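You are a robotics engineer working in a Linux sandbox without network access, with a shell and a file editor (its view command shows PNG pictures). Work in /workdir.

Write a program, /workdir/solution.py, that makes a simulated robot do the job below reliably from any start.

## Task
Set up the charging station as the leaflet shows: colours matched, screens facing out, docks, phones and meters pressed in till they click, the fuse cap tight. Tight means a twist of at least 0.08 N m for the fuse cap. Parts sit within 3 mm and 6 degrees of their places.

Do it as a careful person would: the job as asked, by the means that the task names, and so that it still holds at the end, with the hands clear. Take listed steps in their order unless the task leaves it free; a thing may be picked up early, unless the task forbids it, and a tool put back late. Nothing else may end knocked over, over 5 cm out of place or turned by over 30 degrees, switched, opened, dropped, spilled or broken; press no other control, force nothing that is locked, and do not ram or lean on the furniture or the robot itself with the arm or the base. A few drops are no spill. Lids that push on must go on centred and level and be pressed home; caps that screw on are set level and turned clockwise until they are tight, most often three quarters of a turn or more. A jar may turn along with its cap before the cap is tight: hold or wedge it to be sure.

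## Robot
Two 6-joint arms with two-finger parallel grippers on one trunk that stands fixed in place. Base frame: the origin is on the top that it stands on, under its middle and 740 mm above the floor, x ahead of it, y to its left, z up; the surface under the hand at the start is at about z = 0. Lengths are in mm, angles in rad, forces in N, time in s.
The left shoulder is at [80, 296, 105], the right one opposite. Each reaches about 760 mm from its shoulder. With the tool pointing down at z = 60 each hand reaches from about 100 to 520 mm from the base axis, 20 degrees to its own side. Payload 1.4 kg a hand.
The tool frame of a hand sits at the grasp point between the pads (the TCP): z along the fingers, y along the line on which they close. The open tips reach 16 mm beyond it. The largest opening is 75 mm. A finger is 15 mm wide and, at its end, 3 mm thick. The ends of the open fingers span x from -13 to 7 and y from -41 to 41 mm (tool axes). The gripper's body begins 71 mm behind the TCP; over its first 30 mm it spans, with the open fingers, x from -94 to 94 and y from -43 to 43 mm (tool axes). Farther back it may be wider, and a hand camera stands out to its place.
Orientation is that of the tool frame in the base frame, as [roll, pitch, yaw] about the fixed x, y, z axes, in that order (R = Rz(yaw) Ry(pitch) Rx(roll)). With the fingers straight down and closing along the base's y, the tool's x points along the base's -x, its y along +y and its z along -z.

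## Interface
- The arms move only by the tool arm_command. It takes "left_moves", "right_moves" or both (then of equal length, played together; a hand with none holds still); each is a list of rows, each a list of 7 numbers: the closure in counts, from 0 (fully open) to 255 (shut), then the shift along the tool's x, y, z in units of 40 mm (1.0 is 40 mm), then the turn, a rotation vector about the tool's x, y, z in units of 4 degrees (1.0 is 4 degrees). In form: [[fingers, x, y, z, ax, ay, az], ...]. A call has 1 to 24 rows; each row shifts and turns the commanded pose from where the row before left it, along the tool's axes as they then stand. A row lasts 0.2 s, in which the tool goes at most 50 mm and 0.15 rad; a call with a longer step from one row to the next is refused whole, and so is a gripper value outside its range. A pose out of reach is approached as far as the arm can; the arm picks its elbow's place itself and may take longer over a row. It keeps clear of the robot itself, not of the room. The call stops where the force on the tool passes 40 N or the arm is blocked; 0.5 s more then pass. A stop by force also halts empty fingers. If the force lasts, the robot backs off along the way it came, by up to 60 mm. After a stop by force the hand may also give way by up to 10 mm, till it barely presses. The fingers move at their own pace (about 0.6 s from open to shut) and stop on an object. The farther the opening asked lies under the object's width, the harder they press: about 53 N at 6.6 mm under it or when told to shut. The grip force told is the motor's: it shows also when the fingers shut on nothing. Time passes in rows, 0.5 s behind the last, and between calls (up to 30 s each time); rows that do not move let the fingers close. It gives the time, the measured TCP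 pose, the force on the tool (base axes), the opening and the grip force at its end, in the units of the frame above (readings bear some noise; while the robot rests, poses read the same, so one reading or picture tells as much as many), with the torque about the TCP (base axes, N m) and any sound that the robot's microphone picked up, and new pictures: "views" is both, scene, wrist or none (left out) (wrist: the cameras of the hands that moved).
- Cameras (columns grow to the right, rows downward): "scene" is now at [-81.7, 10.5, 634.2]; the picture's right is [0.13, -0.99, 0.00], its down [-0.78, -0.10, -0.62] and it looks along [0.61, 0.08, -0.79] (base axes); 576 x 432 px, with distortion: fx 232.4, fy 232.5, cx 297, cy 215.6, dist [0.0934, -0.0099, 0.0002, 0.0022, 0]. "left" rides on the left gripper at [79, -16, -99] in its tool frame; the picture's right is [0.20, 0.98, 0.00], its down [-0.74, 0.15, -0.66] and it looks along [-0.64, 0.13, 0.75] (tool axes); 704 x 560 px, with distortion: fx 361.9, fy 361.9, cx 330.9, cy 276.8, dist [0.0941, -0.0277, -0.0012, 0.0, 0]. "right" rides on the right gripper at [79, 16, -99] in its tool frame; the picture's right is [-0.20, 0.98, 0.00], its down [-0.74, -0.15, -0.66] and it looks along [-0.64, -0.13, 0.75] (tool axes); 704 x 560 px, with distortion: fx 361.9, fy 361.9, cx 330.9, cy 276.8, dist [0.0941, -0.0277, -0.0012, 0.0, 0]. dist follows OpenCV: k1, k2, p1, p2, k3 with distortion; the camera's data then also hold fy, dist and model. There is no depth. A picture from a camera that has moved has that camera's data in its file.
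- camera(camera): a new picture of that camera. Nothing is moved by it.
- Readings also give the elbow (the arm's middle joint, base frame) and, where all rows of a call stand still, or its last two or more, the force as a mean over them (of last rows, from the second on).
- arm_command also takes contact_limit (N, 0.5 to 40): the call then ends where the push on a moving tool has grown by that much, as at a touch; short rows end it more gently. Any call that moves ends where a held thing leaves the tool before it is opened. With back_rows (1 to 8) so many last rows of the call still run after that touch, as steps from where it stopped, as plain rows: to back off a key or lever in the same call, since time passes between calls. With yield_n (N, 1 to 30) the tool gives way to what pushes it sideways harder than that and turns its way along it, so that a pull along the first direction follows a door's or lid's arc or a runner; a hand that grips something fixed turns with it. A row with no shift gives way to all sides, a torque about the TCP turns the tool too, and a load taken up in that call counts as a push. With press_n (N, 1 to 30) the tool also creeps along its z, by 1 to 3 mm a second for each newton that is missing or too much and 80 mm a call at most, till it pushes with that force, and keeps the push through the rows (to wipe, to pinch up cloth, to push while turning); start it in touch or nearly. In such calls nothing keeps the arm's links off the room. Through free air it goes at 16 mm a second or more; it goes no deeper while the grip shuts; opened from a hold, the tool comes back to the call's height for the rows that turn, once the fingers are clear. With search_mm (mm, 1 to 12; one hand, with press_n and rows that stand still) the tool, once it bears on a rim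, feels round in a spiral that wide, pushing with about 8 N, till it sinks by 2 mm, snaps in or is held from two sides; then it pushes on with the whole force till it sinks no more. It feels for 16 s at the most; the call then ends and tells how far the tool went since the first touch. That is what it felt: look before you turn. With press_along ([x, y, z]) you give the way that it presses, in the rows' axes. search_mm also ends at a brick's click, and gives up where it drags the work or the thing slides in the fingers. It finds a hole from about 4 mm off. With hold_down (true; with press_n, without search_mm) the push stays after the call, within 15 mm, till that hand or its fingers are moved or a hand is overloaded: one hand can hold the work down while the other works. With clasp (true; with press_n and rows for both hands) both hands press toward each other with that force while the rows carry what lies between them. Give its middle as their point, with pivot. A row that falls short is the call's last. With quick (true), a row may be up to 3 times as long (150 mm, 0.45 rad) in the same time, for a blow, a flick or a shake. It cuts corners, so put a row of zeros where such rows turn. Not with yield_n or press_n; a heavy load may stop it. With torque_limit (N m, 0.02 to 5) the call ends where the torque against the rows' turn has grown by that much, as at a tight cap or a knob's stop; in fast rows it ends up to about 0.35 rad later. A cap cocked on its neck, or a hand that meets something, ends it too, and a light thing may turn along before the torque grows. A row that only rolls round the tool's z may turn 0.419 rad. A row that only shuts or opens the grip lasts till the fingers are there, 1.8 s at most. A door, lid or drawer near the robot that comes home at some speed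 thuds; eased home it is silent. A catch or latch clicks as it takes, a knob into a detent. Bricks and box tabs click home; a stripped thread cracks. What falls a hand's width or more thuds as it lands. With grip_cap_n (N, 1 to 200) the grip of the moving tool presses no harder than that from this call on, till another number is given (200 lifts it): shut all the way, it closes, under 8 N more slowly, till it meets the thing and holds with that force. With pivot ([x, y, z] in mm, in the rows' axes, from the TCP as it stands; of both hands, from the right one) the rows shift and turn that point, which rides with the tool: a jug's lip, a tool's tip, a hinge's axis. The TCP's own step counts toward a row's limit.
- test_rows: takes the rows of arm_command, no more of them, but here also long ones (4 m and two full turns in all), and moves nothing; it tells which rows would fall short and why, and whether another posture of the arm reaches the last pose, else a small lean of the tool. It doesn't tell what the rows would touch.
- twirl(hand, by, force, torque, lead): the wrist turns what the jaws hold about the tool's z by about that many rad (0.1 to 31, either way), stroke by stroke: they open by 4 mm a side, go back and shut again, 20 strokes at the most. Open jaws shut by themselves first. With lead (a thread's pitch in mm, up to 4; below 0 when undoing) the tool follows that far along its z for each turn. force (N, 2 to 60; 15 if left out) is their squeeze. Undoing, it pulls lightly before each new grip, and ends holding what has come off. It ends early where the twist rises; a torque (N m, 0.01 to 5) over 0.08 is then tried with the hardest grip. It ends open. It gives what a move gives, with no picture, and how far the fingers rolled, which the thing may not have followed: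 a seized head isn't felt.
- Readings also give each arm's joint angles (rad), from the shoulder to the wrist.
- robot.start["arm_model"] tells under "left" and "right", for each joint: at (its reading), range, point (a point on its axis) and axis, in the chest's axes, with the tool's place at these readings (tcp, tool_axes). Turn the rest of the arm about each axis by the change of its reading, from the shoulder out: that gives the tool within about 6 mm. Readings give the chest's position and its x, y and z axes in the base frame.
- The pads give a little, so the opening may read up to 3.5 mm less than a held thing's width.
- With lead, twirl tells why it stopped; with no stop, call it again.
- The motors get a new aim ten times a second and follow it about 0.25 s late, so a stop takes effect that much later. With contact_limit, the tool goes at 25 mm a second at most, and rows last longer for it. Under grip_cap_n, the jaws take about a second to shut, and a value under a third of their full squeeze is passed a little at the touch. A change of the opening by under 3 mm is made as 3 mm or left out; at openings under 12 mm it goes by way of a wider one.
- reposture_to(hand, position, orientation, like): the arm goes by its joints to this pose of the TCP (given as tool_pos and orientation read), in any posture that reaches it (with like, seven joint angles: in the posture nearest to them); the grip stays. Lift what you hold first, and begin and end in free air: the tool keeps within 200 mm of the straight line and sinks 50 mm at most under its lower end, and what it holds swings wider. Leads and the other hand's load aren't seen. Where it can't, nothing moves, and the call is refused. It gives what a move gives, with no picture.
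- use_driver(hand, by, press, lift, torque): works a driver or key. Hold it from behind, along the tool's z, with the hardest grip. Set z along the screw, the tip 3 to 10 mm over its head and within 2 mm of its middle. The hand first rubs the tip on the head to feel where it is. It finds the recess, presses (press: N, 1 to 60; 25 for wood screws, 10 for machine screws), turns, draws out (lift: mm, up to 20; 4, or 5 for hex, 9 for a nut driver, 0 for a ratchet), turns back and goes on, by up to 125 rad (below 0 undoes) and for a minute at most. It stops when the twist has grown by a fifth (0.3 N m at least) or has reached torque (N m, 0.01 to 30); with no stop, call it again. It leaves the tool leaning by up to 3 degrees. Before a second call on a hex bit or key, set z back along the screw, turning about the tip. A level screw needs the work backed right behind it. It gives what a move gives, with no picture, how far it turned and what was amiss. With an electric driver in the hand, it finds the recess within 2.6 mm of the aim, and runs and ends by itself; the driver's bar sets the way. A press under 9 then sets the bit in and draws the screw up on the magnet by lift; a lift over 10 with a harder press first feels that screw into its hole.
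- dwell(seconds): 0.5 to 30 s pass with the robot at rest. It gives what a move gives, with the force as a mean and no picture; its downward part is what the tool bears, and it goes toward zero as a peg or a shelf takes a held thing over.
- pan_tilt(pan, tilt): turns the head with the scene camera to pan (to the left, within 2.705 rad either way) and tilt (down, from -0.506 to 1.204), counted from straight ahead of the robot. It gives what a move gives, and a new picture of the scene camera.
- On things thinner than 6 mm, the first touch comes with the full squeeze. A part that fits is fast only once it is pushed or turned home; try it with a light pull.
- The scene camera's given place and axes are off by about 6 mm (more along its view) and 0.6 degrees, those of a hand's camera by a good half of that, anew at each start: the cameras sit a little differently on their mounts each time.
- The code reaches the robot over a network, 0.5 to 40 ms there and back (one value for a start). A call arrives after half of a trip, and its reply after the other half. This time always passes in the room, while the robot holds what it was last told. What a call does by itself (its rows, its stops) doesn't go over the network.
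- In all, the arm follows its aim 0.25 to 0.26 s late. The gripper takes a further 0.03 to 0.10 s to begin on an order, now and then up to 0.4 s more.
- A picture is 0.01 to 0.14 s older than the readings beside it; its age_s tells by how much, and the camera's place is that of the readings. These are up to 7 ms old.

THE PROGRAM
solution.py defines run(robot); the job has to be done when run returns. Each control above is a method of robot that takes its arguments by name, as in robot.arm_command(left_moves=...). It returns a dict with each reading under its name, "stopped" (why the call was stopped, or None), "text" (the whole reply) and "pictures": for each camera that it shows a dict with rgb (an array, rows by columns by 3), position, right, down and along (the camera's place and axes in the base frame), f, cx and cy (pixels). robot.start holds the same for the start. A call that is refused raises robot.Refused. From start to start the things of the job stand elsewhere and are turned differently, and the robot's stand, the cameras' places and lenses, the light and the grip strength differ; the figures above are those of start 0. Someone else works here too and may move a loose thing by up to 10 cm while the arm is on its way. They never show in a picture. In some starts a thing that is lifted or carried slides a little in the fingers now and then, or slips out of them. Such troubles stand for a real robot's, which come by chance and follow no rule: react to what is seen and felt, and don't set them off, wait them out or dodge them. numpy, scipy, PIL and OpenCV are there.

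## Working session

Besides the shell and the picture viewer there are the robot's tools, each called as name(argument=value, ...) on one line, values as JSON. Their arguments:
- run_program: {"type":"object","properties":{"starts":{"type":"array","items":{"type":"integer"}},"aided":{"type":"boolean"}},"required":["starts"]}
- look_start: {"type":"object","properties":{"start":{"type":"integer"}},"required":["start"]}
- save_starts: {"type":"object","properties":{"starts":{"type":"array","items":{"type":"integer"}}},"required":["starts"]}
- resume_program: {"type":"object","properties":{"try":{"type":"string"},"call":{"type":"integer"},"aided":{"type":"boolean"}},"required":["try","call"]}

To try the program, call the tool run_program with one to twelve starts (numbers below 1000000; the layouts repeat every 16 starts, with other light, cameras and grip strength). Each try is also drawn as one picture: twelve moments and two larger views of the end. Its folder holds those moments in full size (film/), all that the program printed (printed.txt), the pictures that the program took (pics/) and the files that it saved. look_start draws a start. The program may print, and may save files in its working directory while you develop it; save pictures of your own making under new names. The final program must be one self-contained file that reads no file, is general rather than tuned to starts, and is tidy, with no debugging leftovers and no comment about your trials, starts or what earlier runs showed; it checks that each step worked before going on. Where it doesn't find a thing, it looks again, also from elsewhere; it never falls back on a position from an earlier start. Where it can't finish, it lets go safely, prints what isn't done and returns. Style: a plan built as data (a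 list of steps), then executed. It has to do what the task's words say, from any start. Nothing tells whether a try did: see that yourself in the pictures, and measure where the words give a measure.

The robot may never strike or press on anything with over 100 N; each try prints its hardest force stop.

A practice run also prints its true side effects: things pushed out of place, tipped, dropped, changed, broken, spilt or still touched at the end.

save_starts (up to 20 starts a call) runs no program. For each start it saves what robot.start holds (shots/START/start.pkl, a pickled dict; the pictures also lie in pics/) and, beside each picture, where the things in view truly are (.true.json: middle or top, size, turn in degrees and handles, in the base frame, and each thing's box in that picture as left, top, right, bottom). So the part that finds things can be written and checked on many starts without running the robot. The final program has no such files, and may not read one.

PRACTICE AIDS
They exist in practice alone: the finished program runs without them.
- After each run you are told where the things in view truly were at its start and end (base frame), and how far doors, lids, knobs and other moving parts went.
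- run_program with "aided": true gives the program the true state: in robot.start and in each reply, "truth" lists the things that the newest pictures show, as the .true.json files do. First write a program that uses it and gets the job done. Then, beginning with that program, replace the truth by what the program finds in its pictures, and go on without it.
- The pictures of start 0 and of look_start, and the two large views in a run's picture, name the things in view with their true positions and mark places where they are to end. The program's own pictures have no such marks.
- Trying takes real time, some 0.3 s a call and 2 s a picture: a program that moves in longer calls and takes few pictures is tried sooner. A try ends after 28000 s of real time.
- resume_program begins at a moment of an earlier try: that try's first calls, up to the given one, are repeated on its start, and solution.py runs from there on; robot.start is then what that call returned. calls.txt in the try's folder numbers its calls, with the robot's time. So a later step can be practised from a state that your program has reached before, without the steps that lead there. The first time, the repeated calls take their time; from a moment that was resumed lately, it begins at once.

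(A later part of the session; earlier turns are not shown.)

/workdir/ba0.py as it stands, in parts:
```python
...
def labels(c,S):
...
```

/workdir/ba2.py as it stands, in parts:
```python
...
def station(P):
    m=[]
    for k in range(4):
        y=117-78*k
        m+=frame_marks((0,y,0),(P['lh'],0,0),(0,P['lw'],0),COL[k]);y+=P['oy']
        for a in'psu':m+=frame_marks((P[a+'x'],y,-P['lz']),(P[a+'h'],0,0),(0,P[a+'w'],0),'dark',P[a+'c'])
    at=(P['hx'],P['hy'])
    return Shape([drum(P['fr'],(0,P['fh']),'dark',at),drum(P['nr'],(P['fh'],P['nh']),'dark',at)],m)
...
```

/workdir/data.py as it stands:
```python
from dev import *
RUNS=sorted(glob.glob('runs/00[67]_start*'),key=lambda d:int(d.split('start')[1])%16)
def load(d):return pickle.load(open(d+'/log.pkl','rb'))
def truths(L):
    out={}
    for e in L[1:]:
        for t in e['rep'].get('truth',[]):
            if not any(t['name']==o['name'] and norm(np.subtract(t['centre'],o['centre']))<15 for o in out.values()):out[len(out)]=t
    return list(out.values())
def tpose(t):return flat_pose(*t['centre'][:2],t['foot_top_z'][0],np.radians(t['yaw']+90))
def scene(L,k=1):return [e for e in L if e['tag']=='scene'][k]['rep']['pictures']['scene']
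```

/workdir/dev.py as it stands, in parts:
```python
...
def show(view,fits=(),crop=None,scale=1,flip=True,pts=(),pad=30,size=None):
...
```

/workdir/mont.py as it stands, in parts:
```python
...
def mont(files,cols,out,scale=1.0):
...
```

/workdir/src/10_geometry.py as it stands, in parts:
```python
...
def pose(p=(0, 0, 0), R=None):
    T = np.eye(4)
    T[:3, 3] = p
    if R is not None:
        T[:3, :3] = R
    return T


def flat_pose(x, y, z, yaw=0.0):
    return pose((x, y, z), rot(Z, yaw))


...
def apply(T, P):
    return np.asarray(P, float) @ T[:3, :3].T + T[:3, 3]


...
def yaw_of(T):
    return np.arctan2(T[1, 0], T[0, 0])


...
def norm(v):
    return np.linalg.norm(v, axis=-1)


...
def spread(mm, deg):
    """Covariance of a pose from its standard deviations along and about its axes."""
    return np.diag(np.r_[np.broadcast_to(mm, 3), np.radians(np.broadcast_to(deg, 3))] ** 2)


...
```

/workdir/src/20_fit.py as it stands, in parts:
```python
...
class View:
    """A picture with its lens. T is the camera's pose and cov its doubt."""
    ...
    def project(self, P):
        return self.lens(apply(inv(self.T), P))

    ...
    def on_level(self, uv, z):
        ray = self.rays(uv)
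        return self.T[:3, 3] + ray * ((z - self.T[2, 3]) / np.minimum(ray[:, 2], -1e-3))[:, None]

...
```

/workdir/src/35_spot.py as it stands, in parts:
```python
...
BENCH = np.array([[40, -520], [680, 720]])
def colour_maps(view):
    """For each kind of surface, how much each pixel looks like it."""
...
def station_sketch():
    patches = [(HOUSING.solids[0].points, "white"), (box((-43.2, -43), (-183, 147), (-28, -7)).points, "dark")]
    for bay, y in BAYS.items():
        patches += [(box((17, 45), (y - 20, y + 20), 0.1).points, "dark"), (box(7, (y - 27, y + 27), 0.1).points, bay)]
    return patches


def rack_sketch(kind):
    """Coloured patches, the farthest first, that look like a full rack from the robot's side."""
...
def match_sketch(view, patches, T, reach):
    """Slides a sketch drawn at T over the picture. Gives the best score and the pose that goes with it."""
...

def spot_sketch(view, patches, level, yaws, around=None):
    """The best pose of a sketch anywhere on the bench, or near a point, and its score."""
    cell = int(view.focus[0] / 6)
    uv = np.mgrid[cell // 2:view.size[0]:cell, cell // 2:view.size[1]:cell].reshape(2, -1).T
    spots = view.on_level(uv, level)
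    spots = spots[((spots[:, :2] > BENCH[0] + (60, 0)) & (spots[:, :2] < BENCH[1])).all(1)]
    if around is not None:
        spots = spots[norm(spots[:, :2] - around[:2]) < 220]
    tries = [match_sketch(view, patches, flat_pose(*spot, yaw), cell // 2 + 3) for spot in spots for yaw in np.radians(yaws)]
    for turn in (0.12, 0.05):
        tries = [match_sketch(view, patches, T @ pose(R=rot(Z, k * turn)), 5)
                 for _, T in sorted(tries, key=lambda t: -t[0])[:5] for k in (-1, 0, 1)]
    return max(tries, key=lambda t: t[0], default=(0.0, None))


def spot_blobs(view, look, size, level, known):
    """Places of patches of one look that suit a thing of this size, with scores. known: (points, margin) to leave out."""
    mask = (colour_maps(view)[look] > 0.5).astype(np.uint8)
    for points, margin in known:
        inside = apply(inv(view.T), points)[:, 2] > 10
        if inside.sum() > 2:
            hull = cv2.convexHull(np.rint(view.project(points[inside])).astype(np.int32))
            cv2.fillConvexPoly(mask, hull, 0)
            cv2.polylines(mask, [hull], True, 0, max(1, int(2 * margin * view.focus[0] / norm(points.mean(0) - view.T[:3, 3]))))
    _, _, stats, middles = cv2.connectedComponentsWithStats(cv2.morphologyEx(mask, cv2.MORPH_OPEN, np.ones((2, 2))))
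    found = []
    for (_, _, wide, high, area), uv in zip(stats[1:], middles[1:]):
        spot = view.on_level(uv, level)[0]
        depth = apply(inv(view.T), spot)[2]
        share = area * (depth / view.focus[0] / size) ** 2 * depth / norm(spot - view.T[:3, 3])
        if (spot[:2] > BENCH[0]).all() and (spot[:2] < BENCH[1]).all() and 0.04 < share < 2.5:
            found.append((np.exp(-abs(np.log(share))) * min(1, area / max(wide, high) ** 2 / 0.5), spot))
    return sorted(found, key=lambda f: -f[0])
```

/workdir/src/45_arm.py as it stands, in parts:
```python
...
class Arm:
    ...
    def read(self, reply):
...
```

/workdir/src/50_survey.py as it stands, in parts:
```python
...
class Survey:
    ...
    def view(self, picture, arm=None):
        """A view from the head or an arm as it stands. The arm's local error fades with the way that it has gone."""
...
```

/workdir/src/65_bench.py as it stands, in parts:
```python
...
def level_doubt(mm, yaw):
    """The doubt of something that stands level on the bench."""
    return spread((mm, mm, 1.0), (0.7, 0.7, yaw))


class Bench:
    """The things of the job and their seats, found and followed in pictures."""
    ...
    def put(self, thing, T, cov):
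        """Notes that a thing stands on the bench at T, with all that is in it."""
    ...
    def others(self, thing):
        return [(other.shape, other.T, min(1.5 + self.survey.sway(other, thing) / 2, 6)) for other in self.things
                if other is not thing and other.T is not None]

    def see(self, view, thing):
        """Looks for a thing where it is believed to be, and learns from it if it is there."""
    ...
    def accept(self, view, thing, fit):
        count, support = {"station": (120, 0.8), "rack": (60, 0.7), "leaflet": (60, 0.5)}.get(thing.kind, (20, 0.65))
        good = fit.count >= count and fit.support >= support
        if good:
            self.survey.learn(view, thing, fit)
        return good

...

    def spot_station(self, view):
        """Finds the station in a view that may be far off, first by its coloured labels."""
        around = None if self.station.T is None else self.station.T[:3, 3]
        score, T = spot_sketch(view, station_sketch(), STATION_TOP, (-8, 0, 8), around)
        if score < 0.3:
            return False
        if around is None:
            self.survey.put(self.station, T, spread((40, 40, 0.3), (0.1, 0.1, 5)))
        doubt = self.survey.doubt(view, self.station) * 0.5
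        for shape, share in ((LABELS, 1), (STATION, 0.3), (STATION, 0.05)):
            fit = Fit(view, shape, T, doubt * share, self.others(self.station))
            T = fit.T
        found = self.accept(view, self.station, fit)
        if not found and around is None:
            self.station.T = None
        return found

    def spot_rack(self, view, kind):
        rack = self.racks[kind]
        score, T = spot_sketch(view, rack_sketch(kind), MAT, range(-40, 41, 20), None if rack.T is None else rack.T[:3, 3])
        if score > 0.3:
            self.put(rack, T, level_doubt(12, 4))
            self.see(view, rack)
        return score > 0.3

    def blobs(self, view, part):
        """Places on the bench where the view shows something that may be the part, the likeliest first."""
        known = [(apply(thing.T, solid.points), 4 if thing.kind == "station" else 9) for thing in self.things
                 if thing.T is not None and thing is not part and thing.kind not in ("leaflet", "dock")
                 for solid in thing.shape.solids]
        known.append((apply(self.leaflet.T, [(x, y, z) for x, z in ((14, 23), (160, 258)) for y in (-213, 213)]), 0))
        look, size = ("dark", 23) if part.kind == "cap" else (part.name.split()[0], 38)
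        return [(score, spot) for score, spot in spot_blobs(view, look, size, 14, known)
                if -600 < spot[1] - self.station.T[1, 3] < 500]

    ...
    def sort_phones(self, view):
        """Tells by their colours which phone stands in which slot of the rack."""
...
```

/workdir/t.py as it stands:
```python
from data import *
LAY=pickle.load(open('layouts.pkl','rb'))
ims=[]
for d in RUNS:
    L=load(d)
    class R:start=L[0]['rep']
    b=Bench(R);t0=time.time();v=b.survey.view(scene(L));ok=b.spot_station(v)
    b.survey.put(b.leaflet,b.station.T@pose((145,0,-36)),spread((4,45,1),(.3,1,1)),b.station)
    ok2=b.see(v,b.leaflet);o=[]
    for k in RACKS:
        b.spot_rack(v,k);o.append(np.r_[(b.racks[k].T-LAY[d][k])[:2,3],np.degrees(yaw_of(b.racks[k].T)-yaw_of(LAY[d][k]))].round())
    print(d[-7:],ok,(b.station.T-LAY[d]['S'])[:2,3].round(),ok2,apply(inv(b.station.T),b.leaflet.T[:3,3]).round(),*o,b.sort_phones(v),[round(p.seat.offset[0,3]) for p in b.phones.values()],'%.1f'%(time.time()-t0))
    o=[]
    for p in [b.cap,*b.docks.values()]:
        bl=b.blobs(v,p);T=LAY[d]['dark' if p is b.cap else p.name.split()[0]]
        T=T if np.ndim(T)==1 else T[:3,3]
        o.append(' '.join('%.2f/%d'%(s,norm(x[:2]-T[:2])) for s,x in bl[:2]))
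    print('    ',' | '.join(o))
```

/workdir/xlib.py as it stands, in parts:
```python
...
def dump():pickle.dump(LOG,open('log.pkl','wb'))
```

```bash
cd /workdir && python - <<'E'
from data import *
LAY=pickle.load(open('layouts.pkl','rb'))
for d in RUNS:
    for t in truths(load(d)):
        if 'dock' in t['name']:LAY[d][t['name'].split()[0]]=tpose(t)
        if 'cap' in t['name']:LAY[d]['dark']=tpose(t)
    if np.ndim(LAY[d]['dark'])==1:LAY[d]['dark']=pose(np.r_[LAY[d]['dark'][:2],2])
pickle.dump(LAY,open('layouts.pkl','wb'))
print([(t['name'],t['centre'],t['yaw'],t['tilt']) for t in truths(load(RUNS[2])) if 'meter' in t['name'] or 'fuse' in t['name']],LAY[RUNS[2]]['meter'])
E
python t.py
```

```text
[('fuse', [211.0, -220.0, 24.0], -77.0, 0), ('plug-in meter', [167.0, -33.0, 41.0], -77.0, 0), ('plug-in meter', [178.0, -80.0, 41.0], -77.0, 0), ('plug-in meter', [189.0, -126.0, 41.0], -77.0, 0)] [[   0.97   -0.22    0.    183.4 ]
 [   0.22    0.97    0.   -103.05]
 [   0.      0.      1.      2.  ]
 [   0.      0.      0.      1.  ]]
_start0 True [ 1. 17.] True [143. -34. -36.] [-6. 19.  2.] [ 5. 15. -1.] [ 1. 11.  1.] True [-26, 78, -78, 26] 3.1
     1.00/2 0.23/144 | 0.83/12 | 0.74/10 | 0.76/11 | 0.87/9
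_start1 True [-3. 13.] True [147. -33. -36.] [-10.  12.   3.] [-3. 10. -0.] [-4. 10.  0.] True [-26, 78, -78, 26] 2.8
     0.98/4 0.39/214 | 0.78/10 | 0.77/14 | 0.78/10 | 0.74/10
_start2 True [11. -2.] True [145. -27. -36.] [ 9. -2.  1.] [ 8. -3. -1.] [ 16. -28.   0.] True [-26, 78, -78, 26] 3.5
     0.94/1 0.27/459 | 0.87/10 | 0.72/8 | 0.76/9 | 0.85/9
_start3 True [9. 2.] True [141. -18. -36.] [7. 3. 3.] [ 8. -1. -2.] [8. 0. 1.] True [-26, 78, -78, 26] 3.3
     0.80/6 0.15/424 | 0.80/3 | 0.77/4 | 0.27/23 | 0.88/5
_start4 True [-2.  1.] True [146. -19. -36.] [-6. -7.  3.] [ 7. -1.  2.] [ 6. -3.  1.] True [-26, 78, -78, 26] 2.7
     0.88/4 0.26/507 | 0.83/5 | 0.71/12 | 0.43/9 | 0.35/7
_start5 True [ 8. -3.] True [149. -28. -36.] [ 6. -3.  2.] [10. -6. -2.] [ 5. -2. -2.] True [-26, 78, -78, 26] 2.6
     0.93/3 0.19/693 | 0.99/7 | 0.83/9 | 0.76/8 | 0.89/8
_start6 True [ 5. 14.] True [142. -21. -36.] [ 1. 13.  4.] [ 7. 14. -1.] [ 3. 14.  1.] True [-26, 78, -78, 26] 3.2
     0.94/1 0.14/432 | 0.89/9 | 0.71/9 | 0.90/11 | 0.91/11
_start7 True [-10.  -3.] True [133.  -0. -36.] [-11.   0.   0.] [-12.  -6.  -3.] [-143.  324.  -57.] False [-26, 78, -78, 26] 2.5
     0.87/3 0.23/348 | 0.90/15 | 0.70/16 | 0.85/15 | 0.91/15
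start24 True [-0. -0.] True [147.  -3. -36.] [-5. -0.  3.] [ 2. -2. -0.] [ 1. -3. -1.] True [-26, 78, -78, 26] 2.9
     0.95/15 0.15/278 | 0.91/3 | 0.73/4 | 0.97/5 | 0.92/6
start25 True [ 0. 10.] True [146. -19. -36.] [-7. 11.  2.] [-1. 10.  1.] [ 0.  8. -0.] True [-26, 78, -78, 26] 2.8
     0.79/2 0.21/436 | 0.79/8 | 0.62/7 | 0.87/6 | 0.94/8
start26 True [5. 3.] True [140. -19. -36.] [-1.  5.  1.] [11.  2.  1.] [ 7.  1. -0.] True [-26, 78, -78, 26] 3.0
     0.86/0 0.33/533 | 0.81/1 | 0.67/2 | 0.98/4 | 0.91/1
start27 True [-5. -9.] True [136. -19. -36.] [-12. -11.   3.] [ -2. -12.  -0.] [ -8. -10.  -0.] True [-26, 78, -78, 26] 2.7
     0.96/1 0.22/201 | 1.00/16 | 0.83/18 | 0.87/15 | 0.96/16
start28 True [ 0. -6.] True [143.  50. -36.] [-3. -4.  3.] [-5. -7. -1.] [-4. -3. -2.] True [-26, 78, -78, 26] 2.5
     0.99/2 0.12/272 | 0.09/20 | 0.76/7 | 0.86/6 | 0.72/7
start29 True [-8.  1.] True [135. -26. -37.] [-9.  3.  4.] [-7. -0. -0.] [-9.  2.  0.] True [-26, 78, -78, 26] 2.5
     0.87/2 0.24/404 | 0.89/10 | 0.80/10 | 0.93/10 | 0.99/9
start30 True [5. 2.] True [137. -21. -36.] [-3.  2.  4.] [11.  2.  1.] [ 6. -1.  1.] True [-26, 78, -78, 26] 3.0
     0.88/4 0.17/462 | 0.89/4 | 0.80/7 | 0.83/5 | 0.92/3
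```

```bash
cd /workdir && cat > t.py <<'E'
from data import *
LAY=pickle.load(open('layouts.pkl','rb'))
ims=[]
for d in RUNS:
    L=load(d);v=View(scene(L));o=[]
    for k in RACKS:
        s,T=spot_sketch(v,rack_sketch(k),MAT,range(-40,41,20));s2,T2=match_sketch(v,rack_sketch(k),LAY[d][k],10)
        o.append('%.2f %.2f %d'%(s,s2,norm((T-LAY[d][k])[:2,3])))
    print(d[-7:],' | '.join(o))
    if d in (RUNS[2],RUNS[7]):
        m=colour_maps(v);ims+=[show(v,flip=False,pts=[v.project(apply(T,p)) for p,_ in rack_sketch('meter')]),(np.dstack([m['dark'],m['white'],m['colour']])*255).astype(np.uint8)]
mont(ims,2,'v/a.png',1.3)
E
python t.py
```

```text
_start0 0.91 0.92 20 | 0.99 0.98 15 | 0.86 0.85 11
_start1 0.88 0.87 15 | 0.98 0.98 9 | 0.88 0.87 9
_start2 0.89 0.87 11 | 0.97 0.96 13 | 0.91 0.83 31
_start3 0.81 0.80 15 | 0.96 0.96 4 | 0.83 0.83 2
_start4 0.83 0.83 16 | 0.95 0.96 3 | 0.84 0.86 1
_start5 0.84 0.82 9 | 0.98 0.97 5 | 0.85 0.84 2
_start6 0.89 0.88 13 | 0.95 0.94 16 | 0.87 0.87 15
_start7 0.75 0.75 11 | 0.93 0.92 13 | 0.79 0.85 355
start24 0.90 0.89 18 | 1.00 1.00 13 | 0.90 0.90 7
start25 0.85 0.87 14 | 0.95 0.94 15 | 0.88 0.89 12
start26 0.89 0.88 4 | 0.93 0.93 6 | 0.89 0.89 5
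start27 0.89 0.90 16 | 0.97 0.97 11 | 0.87 0.88 12
start28 0.85 0.85 15 | 0.96 0.97 10 | 0.85 0.85 6
start29 0.86 0.84 10 | 0.98 0.98 9 | 0.86 0.87 10
start30 0.88 0.87 13 | 0.96 0.96 17 | 0.87 0.87 10
```

View /workdir/v/a.png

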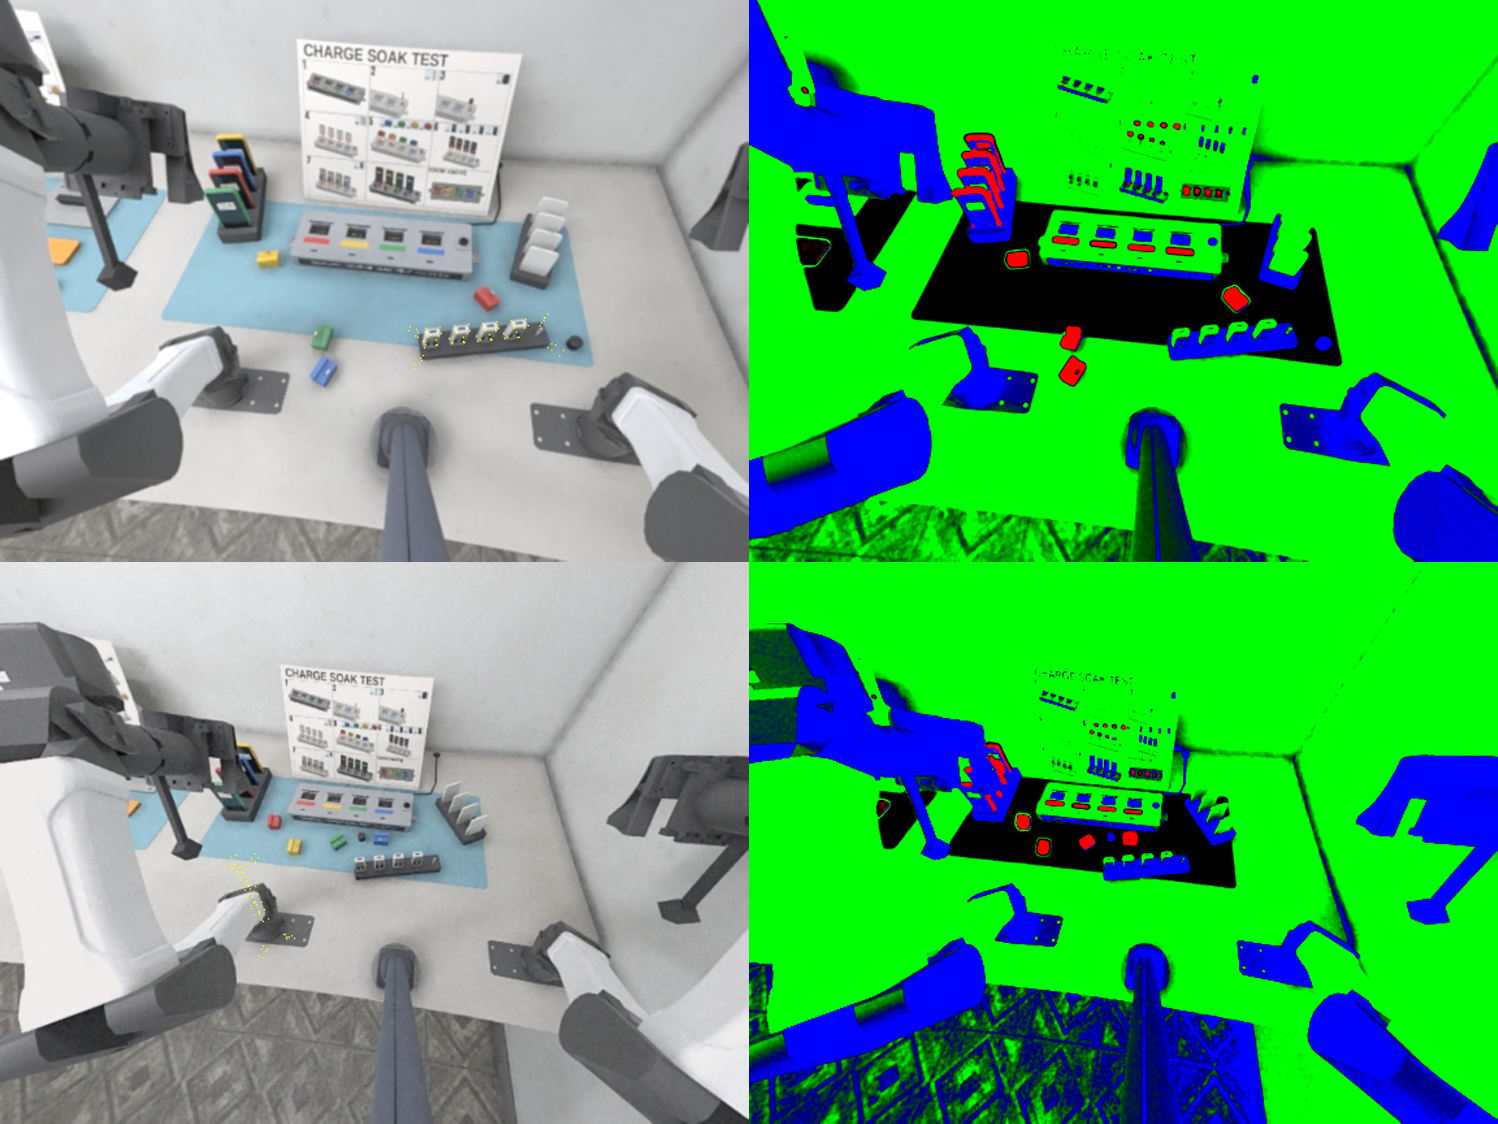

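```bash
cd /workdir && python - <<'E'
s=open('src/35_spot.py').read()
a=s.index('def spot_sketch');b=s.index('def spot_blobs')
s=s[:a]+'''def spot_sketch(view, patches, level, yaws, around=None):
    """The best few poses of a sketch anywhere on the bench, or near a point, the best first."""
    cell = int(view.focus[0] / 6)
    uv = np.mgrid[cell // 2:view.size[0]:cell, cell // 2:view.size[1]:cell].reshape(2, -1).T
    spots = view.on_level(uv, level)
    spots = spots[((spots[:, :2] > BENCH[0] + (60, 0)) & (spots[:, :2] < BENCH[1])).all(1)]
    if around is not None:
        spots = spots[norm(spots[:, :2] - around[:2]) < 220]
    tries, found = [match_sketch(view, patches, flat_pose(*spot, yaw), cell // 2 + 3)
                    for spot in spots for yaw in np.radians(yaws)], []
    while tries and len(found) < 4:
        best = max(tries, key=lambda t: t[0])
        tries = [t for t in tries if norm(t[1][:3, 3] - best[1][:3, 3]) > 30]
        for turn in (0.16, 0.08, 0.04):
            best = max((match_sketch(view, patches, best[1] @ pose(R=rot(Z, k * turn)), 5) for k in (-1, 0, 1)), key=lambda t: t[0])
        found.append(best)
    return [T for score, T in sorted(found, key=lambda t: -t[0]) if score > 0.3 and T[0, 3] > BENCH[0, 0] + 90]


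'''+s[b:]
open('src/35_spot.py','w').write(s)
s=open('src/65_bench.py').read()
a=s.index('    def spot_station');b=s.index('    def blobs')
s=s[:a]+'''    def spot_station(self, view):
        """Finds the station in a view that may be far off, first by its coloured labels."""
        around = None if self.station.T is None else self.station.T[:3, 3]
        for T in spot_sketch(view, station_sketch(), STATION_TOP, (-8, 0, 8), around)[:2]:
            if around is None:
                self.survey.put(self.station, T, spread((40, 40, 0.3), (0.1, 0.1, 5)))
            doubt = self.survey.doubt(view, self.station) * 0.5
            for shape, share in ((LABELS, 1), (STATION, 0.3), (STATION, 0.05)):
                fit = Fit(view, shape, T, doubt * share, self.others(self.station))
                T = fit.T
            if self.accept(view, self.station, fit):
                return True
        if around is None:
            self.station.T = None
        return False

    def spot_rack(self, view, kind):
        """Finds a rack afresh. Where no match is confirmed by its edges, the best is kept for a closer look."""
        rack = self.racks[kind]
        matches = spot_sketch(view, rack_sketch(kind), MAT, range(-40, 41, 20), None if rack.T is None else rack.T[:3, 3])
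        for T in matches[:2] + matches[:1]:
            self.put(rack, T, level_doubt(12, 4))
            if self.see(view, rack):
                return True
        return False

'''+s[b:]
open('src/65_bench.py','w').write(s)
E
cat > t.py <<'E'
from data import *
LAY=pickle.load(open('layouts.pkl','rb'))
d=RUNS[2];LAY[d]['meter']=flat_pose(189,-126,2,np.radians(13));pickle.dump(LAY,open('layouts.pkl','wb'))
for d in RUNS:
    L=load(d)
    class R:start=L[0]['rep']
    b=Bench(R);t0=time.time();v=b.survey.view(scene(L));ok=b.spot_station(v)
    b.survey.put(b.leaflet,b.station.T@pose((145,0,-36)),spread((4,45,1),(.3,1,1)),b.station)
    ok2=b.see(v,b.leaflet);o=[]
    for k in RACKS:
        o.append(b.spot_rack(v,k));o.append(np.r_[(b.racks[k].T-LAY[d][k]-b.station.T+LAY[d]['S'])[:2,3],np.degrees(yaw_of(b.racks[k].T)-yaw_of(LAY[d][k]))].round())
    LAY[d]['leaflet']=LAY[d]['S']@inv(b.station.T)@b.leaflet.T
    print(d[-7:],ok,(b.station.T-LAY[d]['S'])[:2,3].round(),ok2,*o,b.sort_phones(v),'%.1f'%(time.time()-t0))
pickle.dump(LAY,open('layouts.pkl','wb'))
E
python t.py
```

```text
_start0 True [ 1. 17.] True False [-7.  3.  1.] False [ 3. -2.  1.] False [-0. -5.  2.] True 2.8
_start1 True [-3. 13.] True False [-7. -0.  3.] False [ 0. -3. -2.] False [-0. -3.  1.] True 2.5
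_start2 True [11. -2.] True False [-2.  1.  1.] False [ 1. -3. -0.] False [-1. -3.  0.] True 3.2
_start3 True [9. 2.] True False [-2.  1.  1.] False [-1. -3. -1.] False [-1. -1. -2.] True 3.3
_start4 True [-2.  1.] True False [-4. -8.  2.] False [ 9. -2. -0.] False [ 8. -4.  0.] True 2.6
_start5 True [ 8. -3.] True False [-2. -0.  2.] False [ 2. -3. -2.] False [-3.  1. -0.] True 2.6
_start6 True [ 5. 14.] True False [-4. -1.  2.] False [ 2.  0. -1.] False [-2.  0.  0.] True 3.1
_start7 True [-10.  -3.] True False [-1.  3.  1.] False [-2. -0. -1.] False [411. 229. -58.] False 2.4
start24 True [-0. -0.] True False [-5. -0.  2.] False [ 2. -2. -1.] False [ 2. -3.  1.] True 2.9
start25 True [ 0. 10.] True False [-7.  1.  3.] False [-1. -0.  0.] False [-3. -2. -1.] True 2.9
start26 True [5. 3.] True False [-5.  2.  3.] False [ 6. -1.  1.] False [ 3. -2. -0.] True 2.9
start27 True [-5. -9.] True False [-7. -2.  1.] False [ 3. -3. -1.] False [-2. -1. -0.] True 2.6
start28 True [ 0. -6.] True False [-3.  2.  2.] False [-1. -2. -1.] False [-4.  3. -1.] True 2.5
start29 True [-8.  1.] True False [-1.  2.  3.] False [ 1. -1. -1.] False [-1.  1.  0.] True 2.6
start30 True [5. 2.] True False [-9.  0.  3.] False [5. 0. 1.] False [ 0. -3.  1.] True 2.9
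```

```bash
cd /workdir && cat > t.py <<'E'
from data import *
LAY=pickle.load(open('layouts.pkl','rb'))
ims=[];old=Bench.accept
def acc(s,v,t,f):
    print(t.name,f.count,'%.2f'%f.support,end=' | ')
    if f.count>6 and t.kind=='rack':ims.append(show(v,[f],crop=True,flip=False,size=(400,300),pad=12))
    return old(s,v,t,f)
Bench.accept=acc
for d in RUNS[1],RUNS[2],RUNS[7]:
    L=load(d)
    class R:start=L[0]['rep']
    b=Bench(R);t0=time.time();v=b.survey.view(scene(L));ok=b.spot_station(v)
    for k in RACKS:b.spot_rack(v,k)
    print()
print([(T[:2,3],match_sketch(v,rack_sketch('meter'),T,3)[0]) for T in spot_sketch(v,rack_sketch('meter'),MAT,range(-40,41,20))],LAY[d]['meter'])
for y in range(-40,41,10):print(y,match_sketch(v,rack_sketch('meter'),flat_pose(*LAY[d]['meter'][:3,3],np.radians(y)),20)[0])
mont(ims[::3],3,'v/a.png')
E
python t.py
```

```text
station 309 0.87 | phone rack 27 1.00 | phone rack 20 0.95 | phone rack 27 1.00 | rest rack 26 0.92 | rest rack 26 0.92 | meter rack 32 1.00 | meter rack 32 1.00 | 
station 478 0.88 | phone rack 34 1.00 | phone rack 38 0.95 | phone rack 34 1.00 | rest rack 35 0.94 | rest rack 35 0.94 | meter rack 56 1.00 | meter rack 59 0.56 | meter rack 56 1.00 | 
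station 305 0.89 | phone rack 24 1.00 | phone rack 26 0.96 | phone rack 24 1.00 | rest rack 27 1.00 | rest rack 26 0.19 | rest rack 27 1.00 | meter rack 25 0.64 | meter rack 32 0.28 | meter rack 25 0.64 | 
[(array([639.45, 236.98]), np.float64(0.7369708144831548)), (array([ 506.11, -537.82]), np.float64(0.6943831899812748))] [[  0.97  -0.22   0.   245.15]
 [  0.22   0.97   0.    18.87]
 [  0.     0.     1.     2.  ]
 [  0.     0.     0.     1.  ]]
-40 0.5401016813543237
-30 0.5035588838438688
-20 0.47139951663703733
-10 0.4983143701459091
0 0.6224896657006449
10 0.8397593893043029
20 0.7427151231395551
30 0.6106688634569728
40 0.5613022344932358
```

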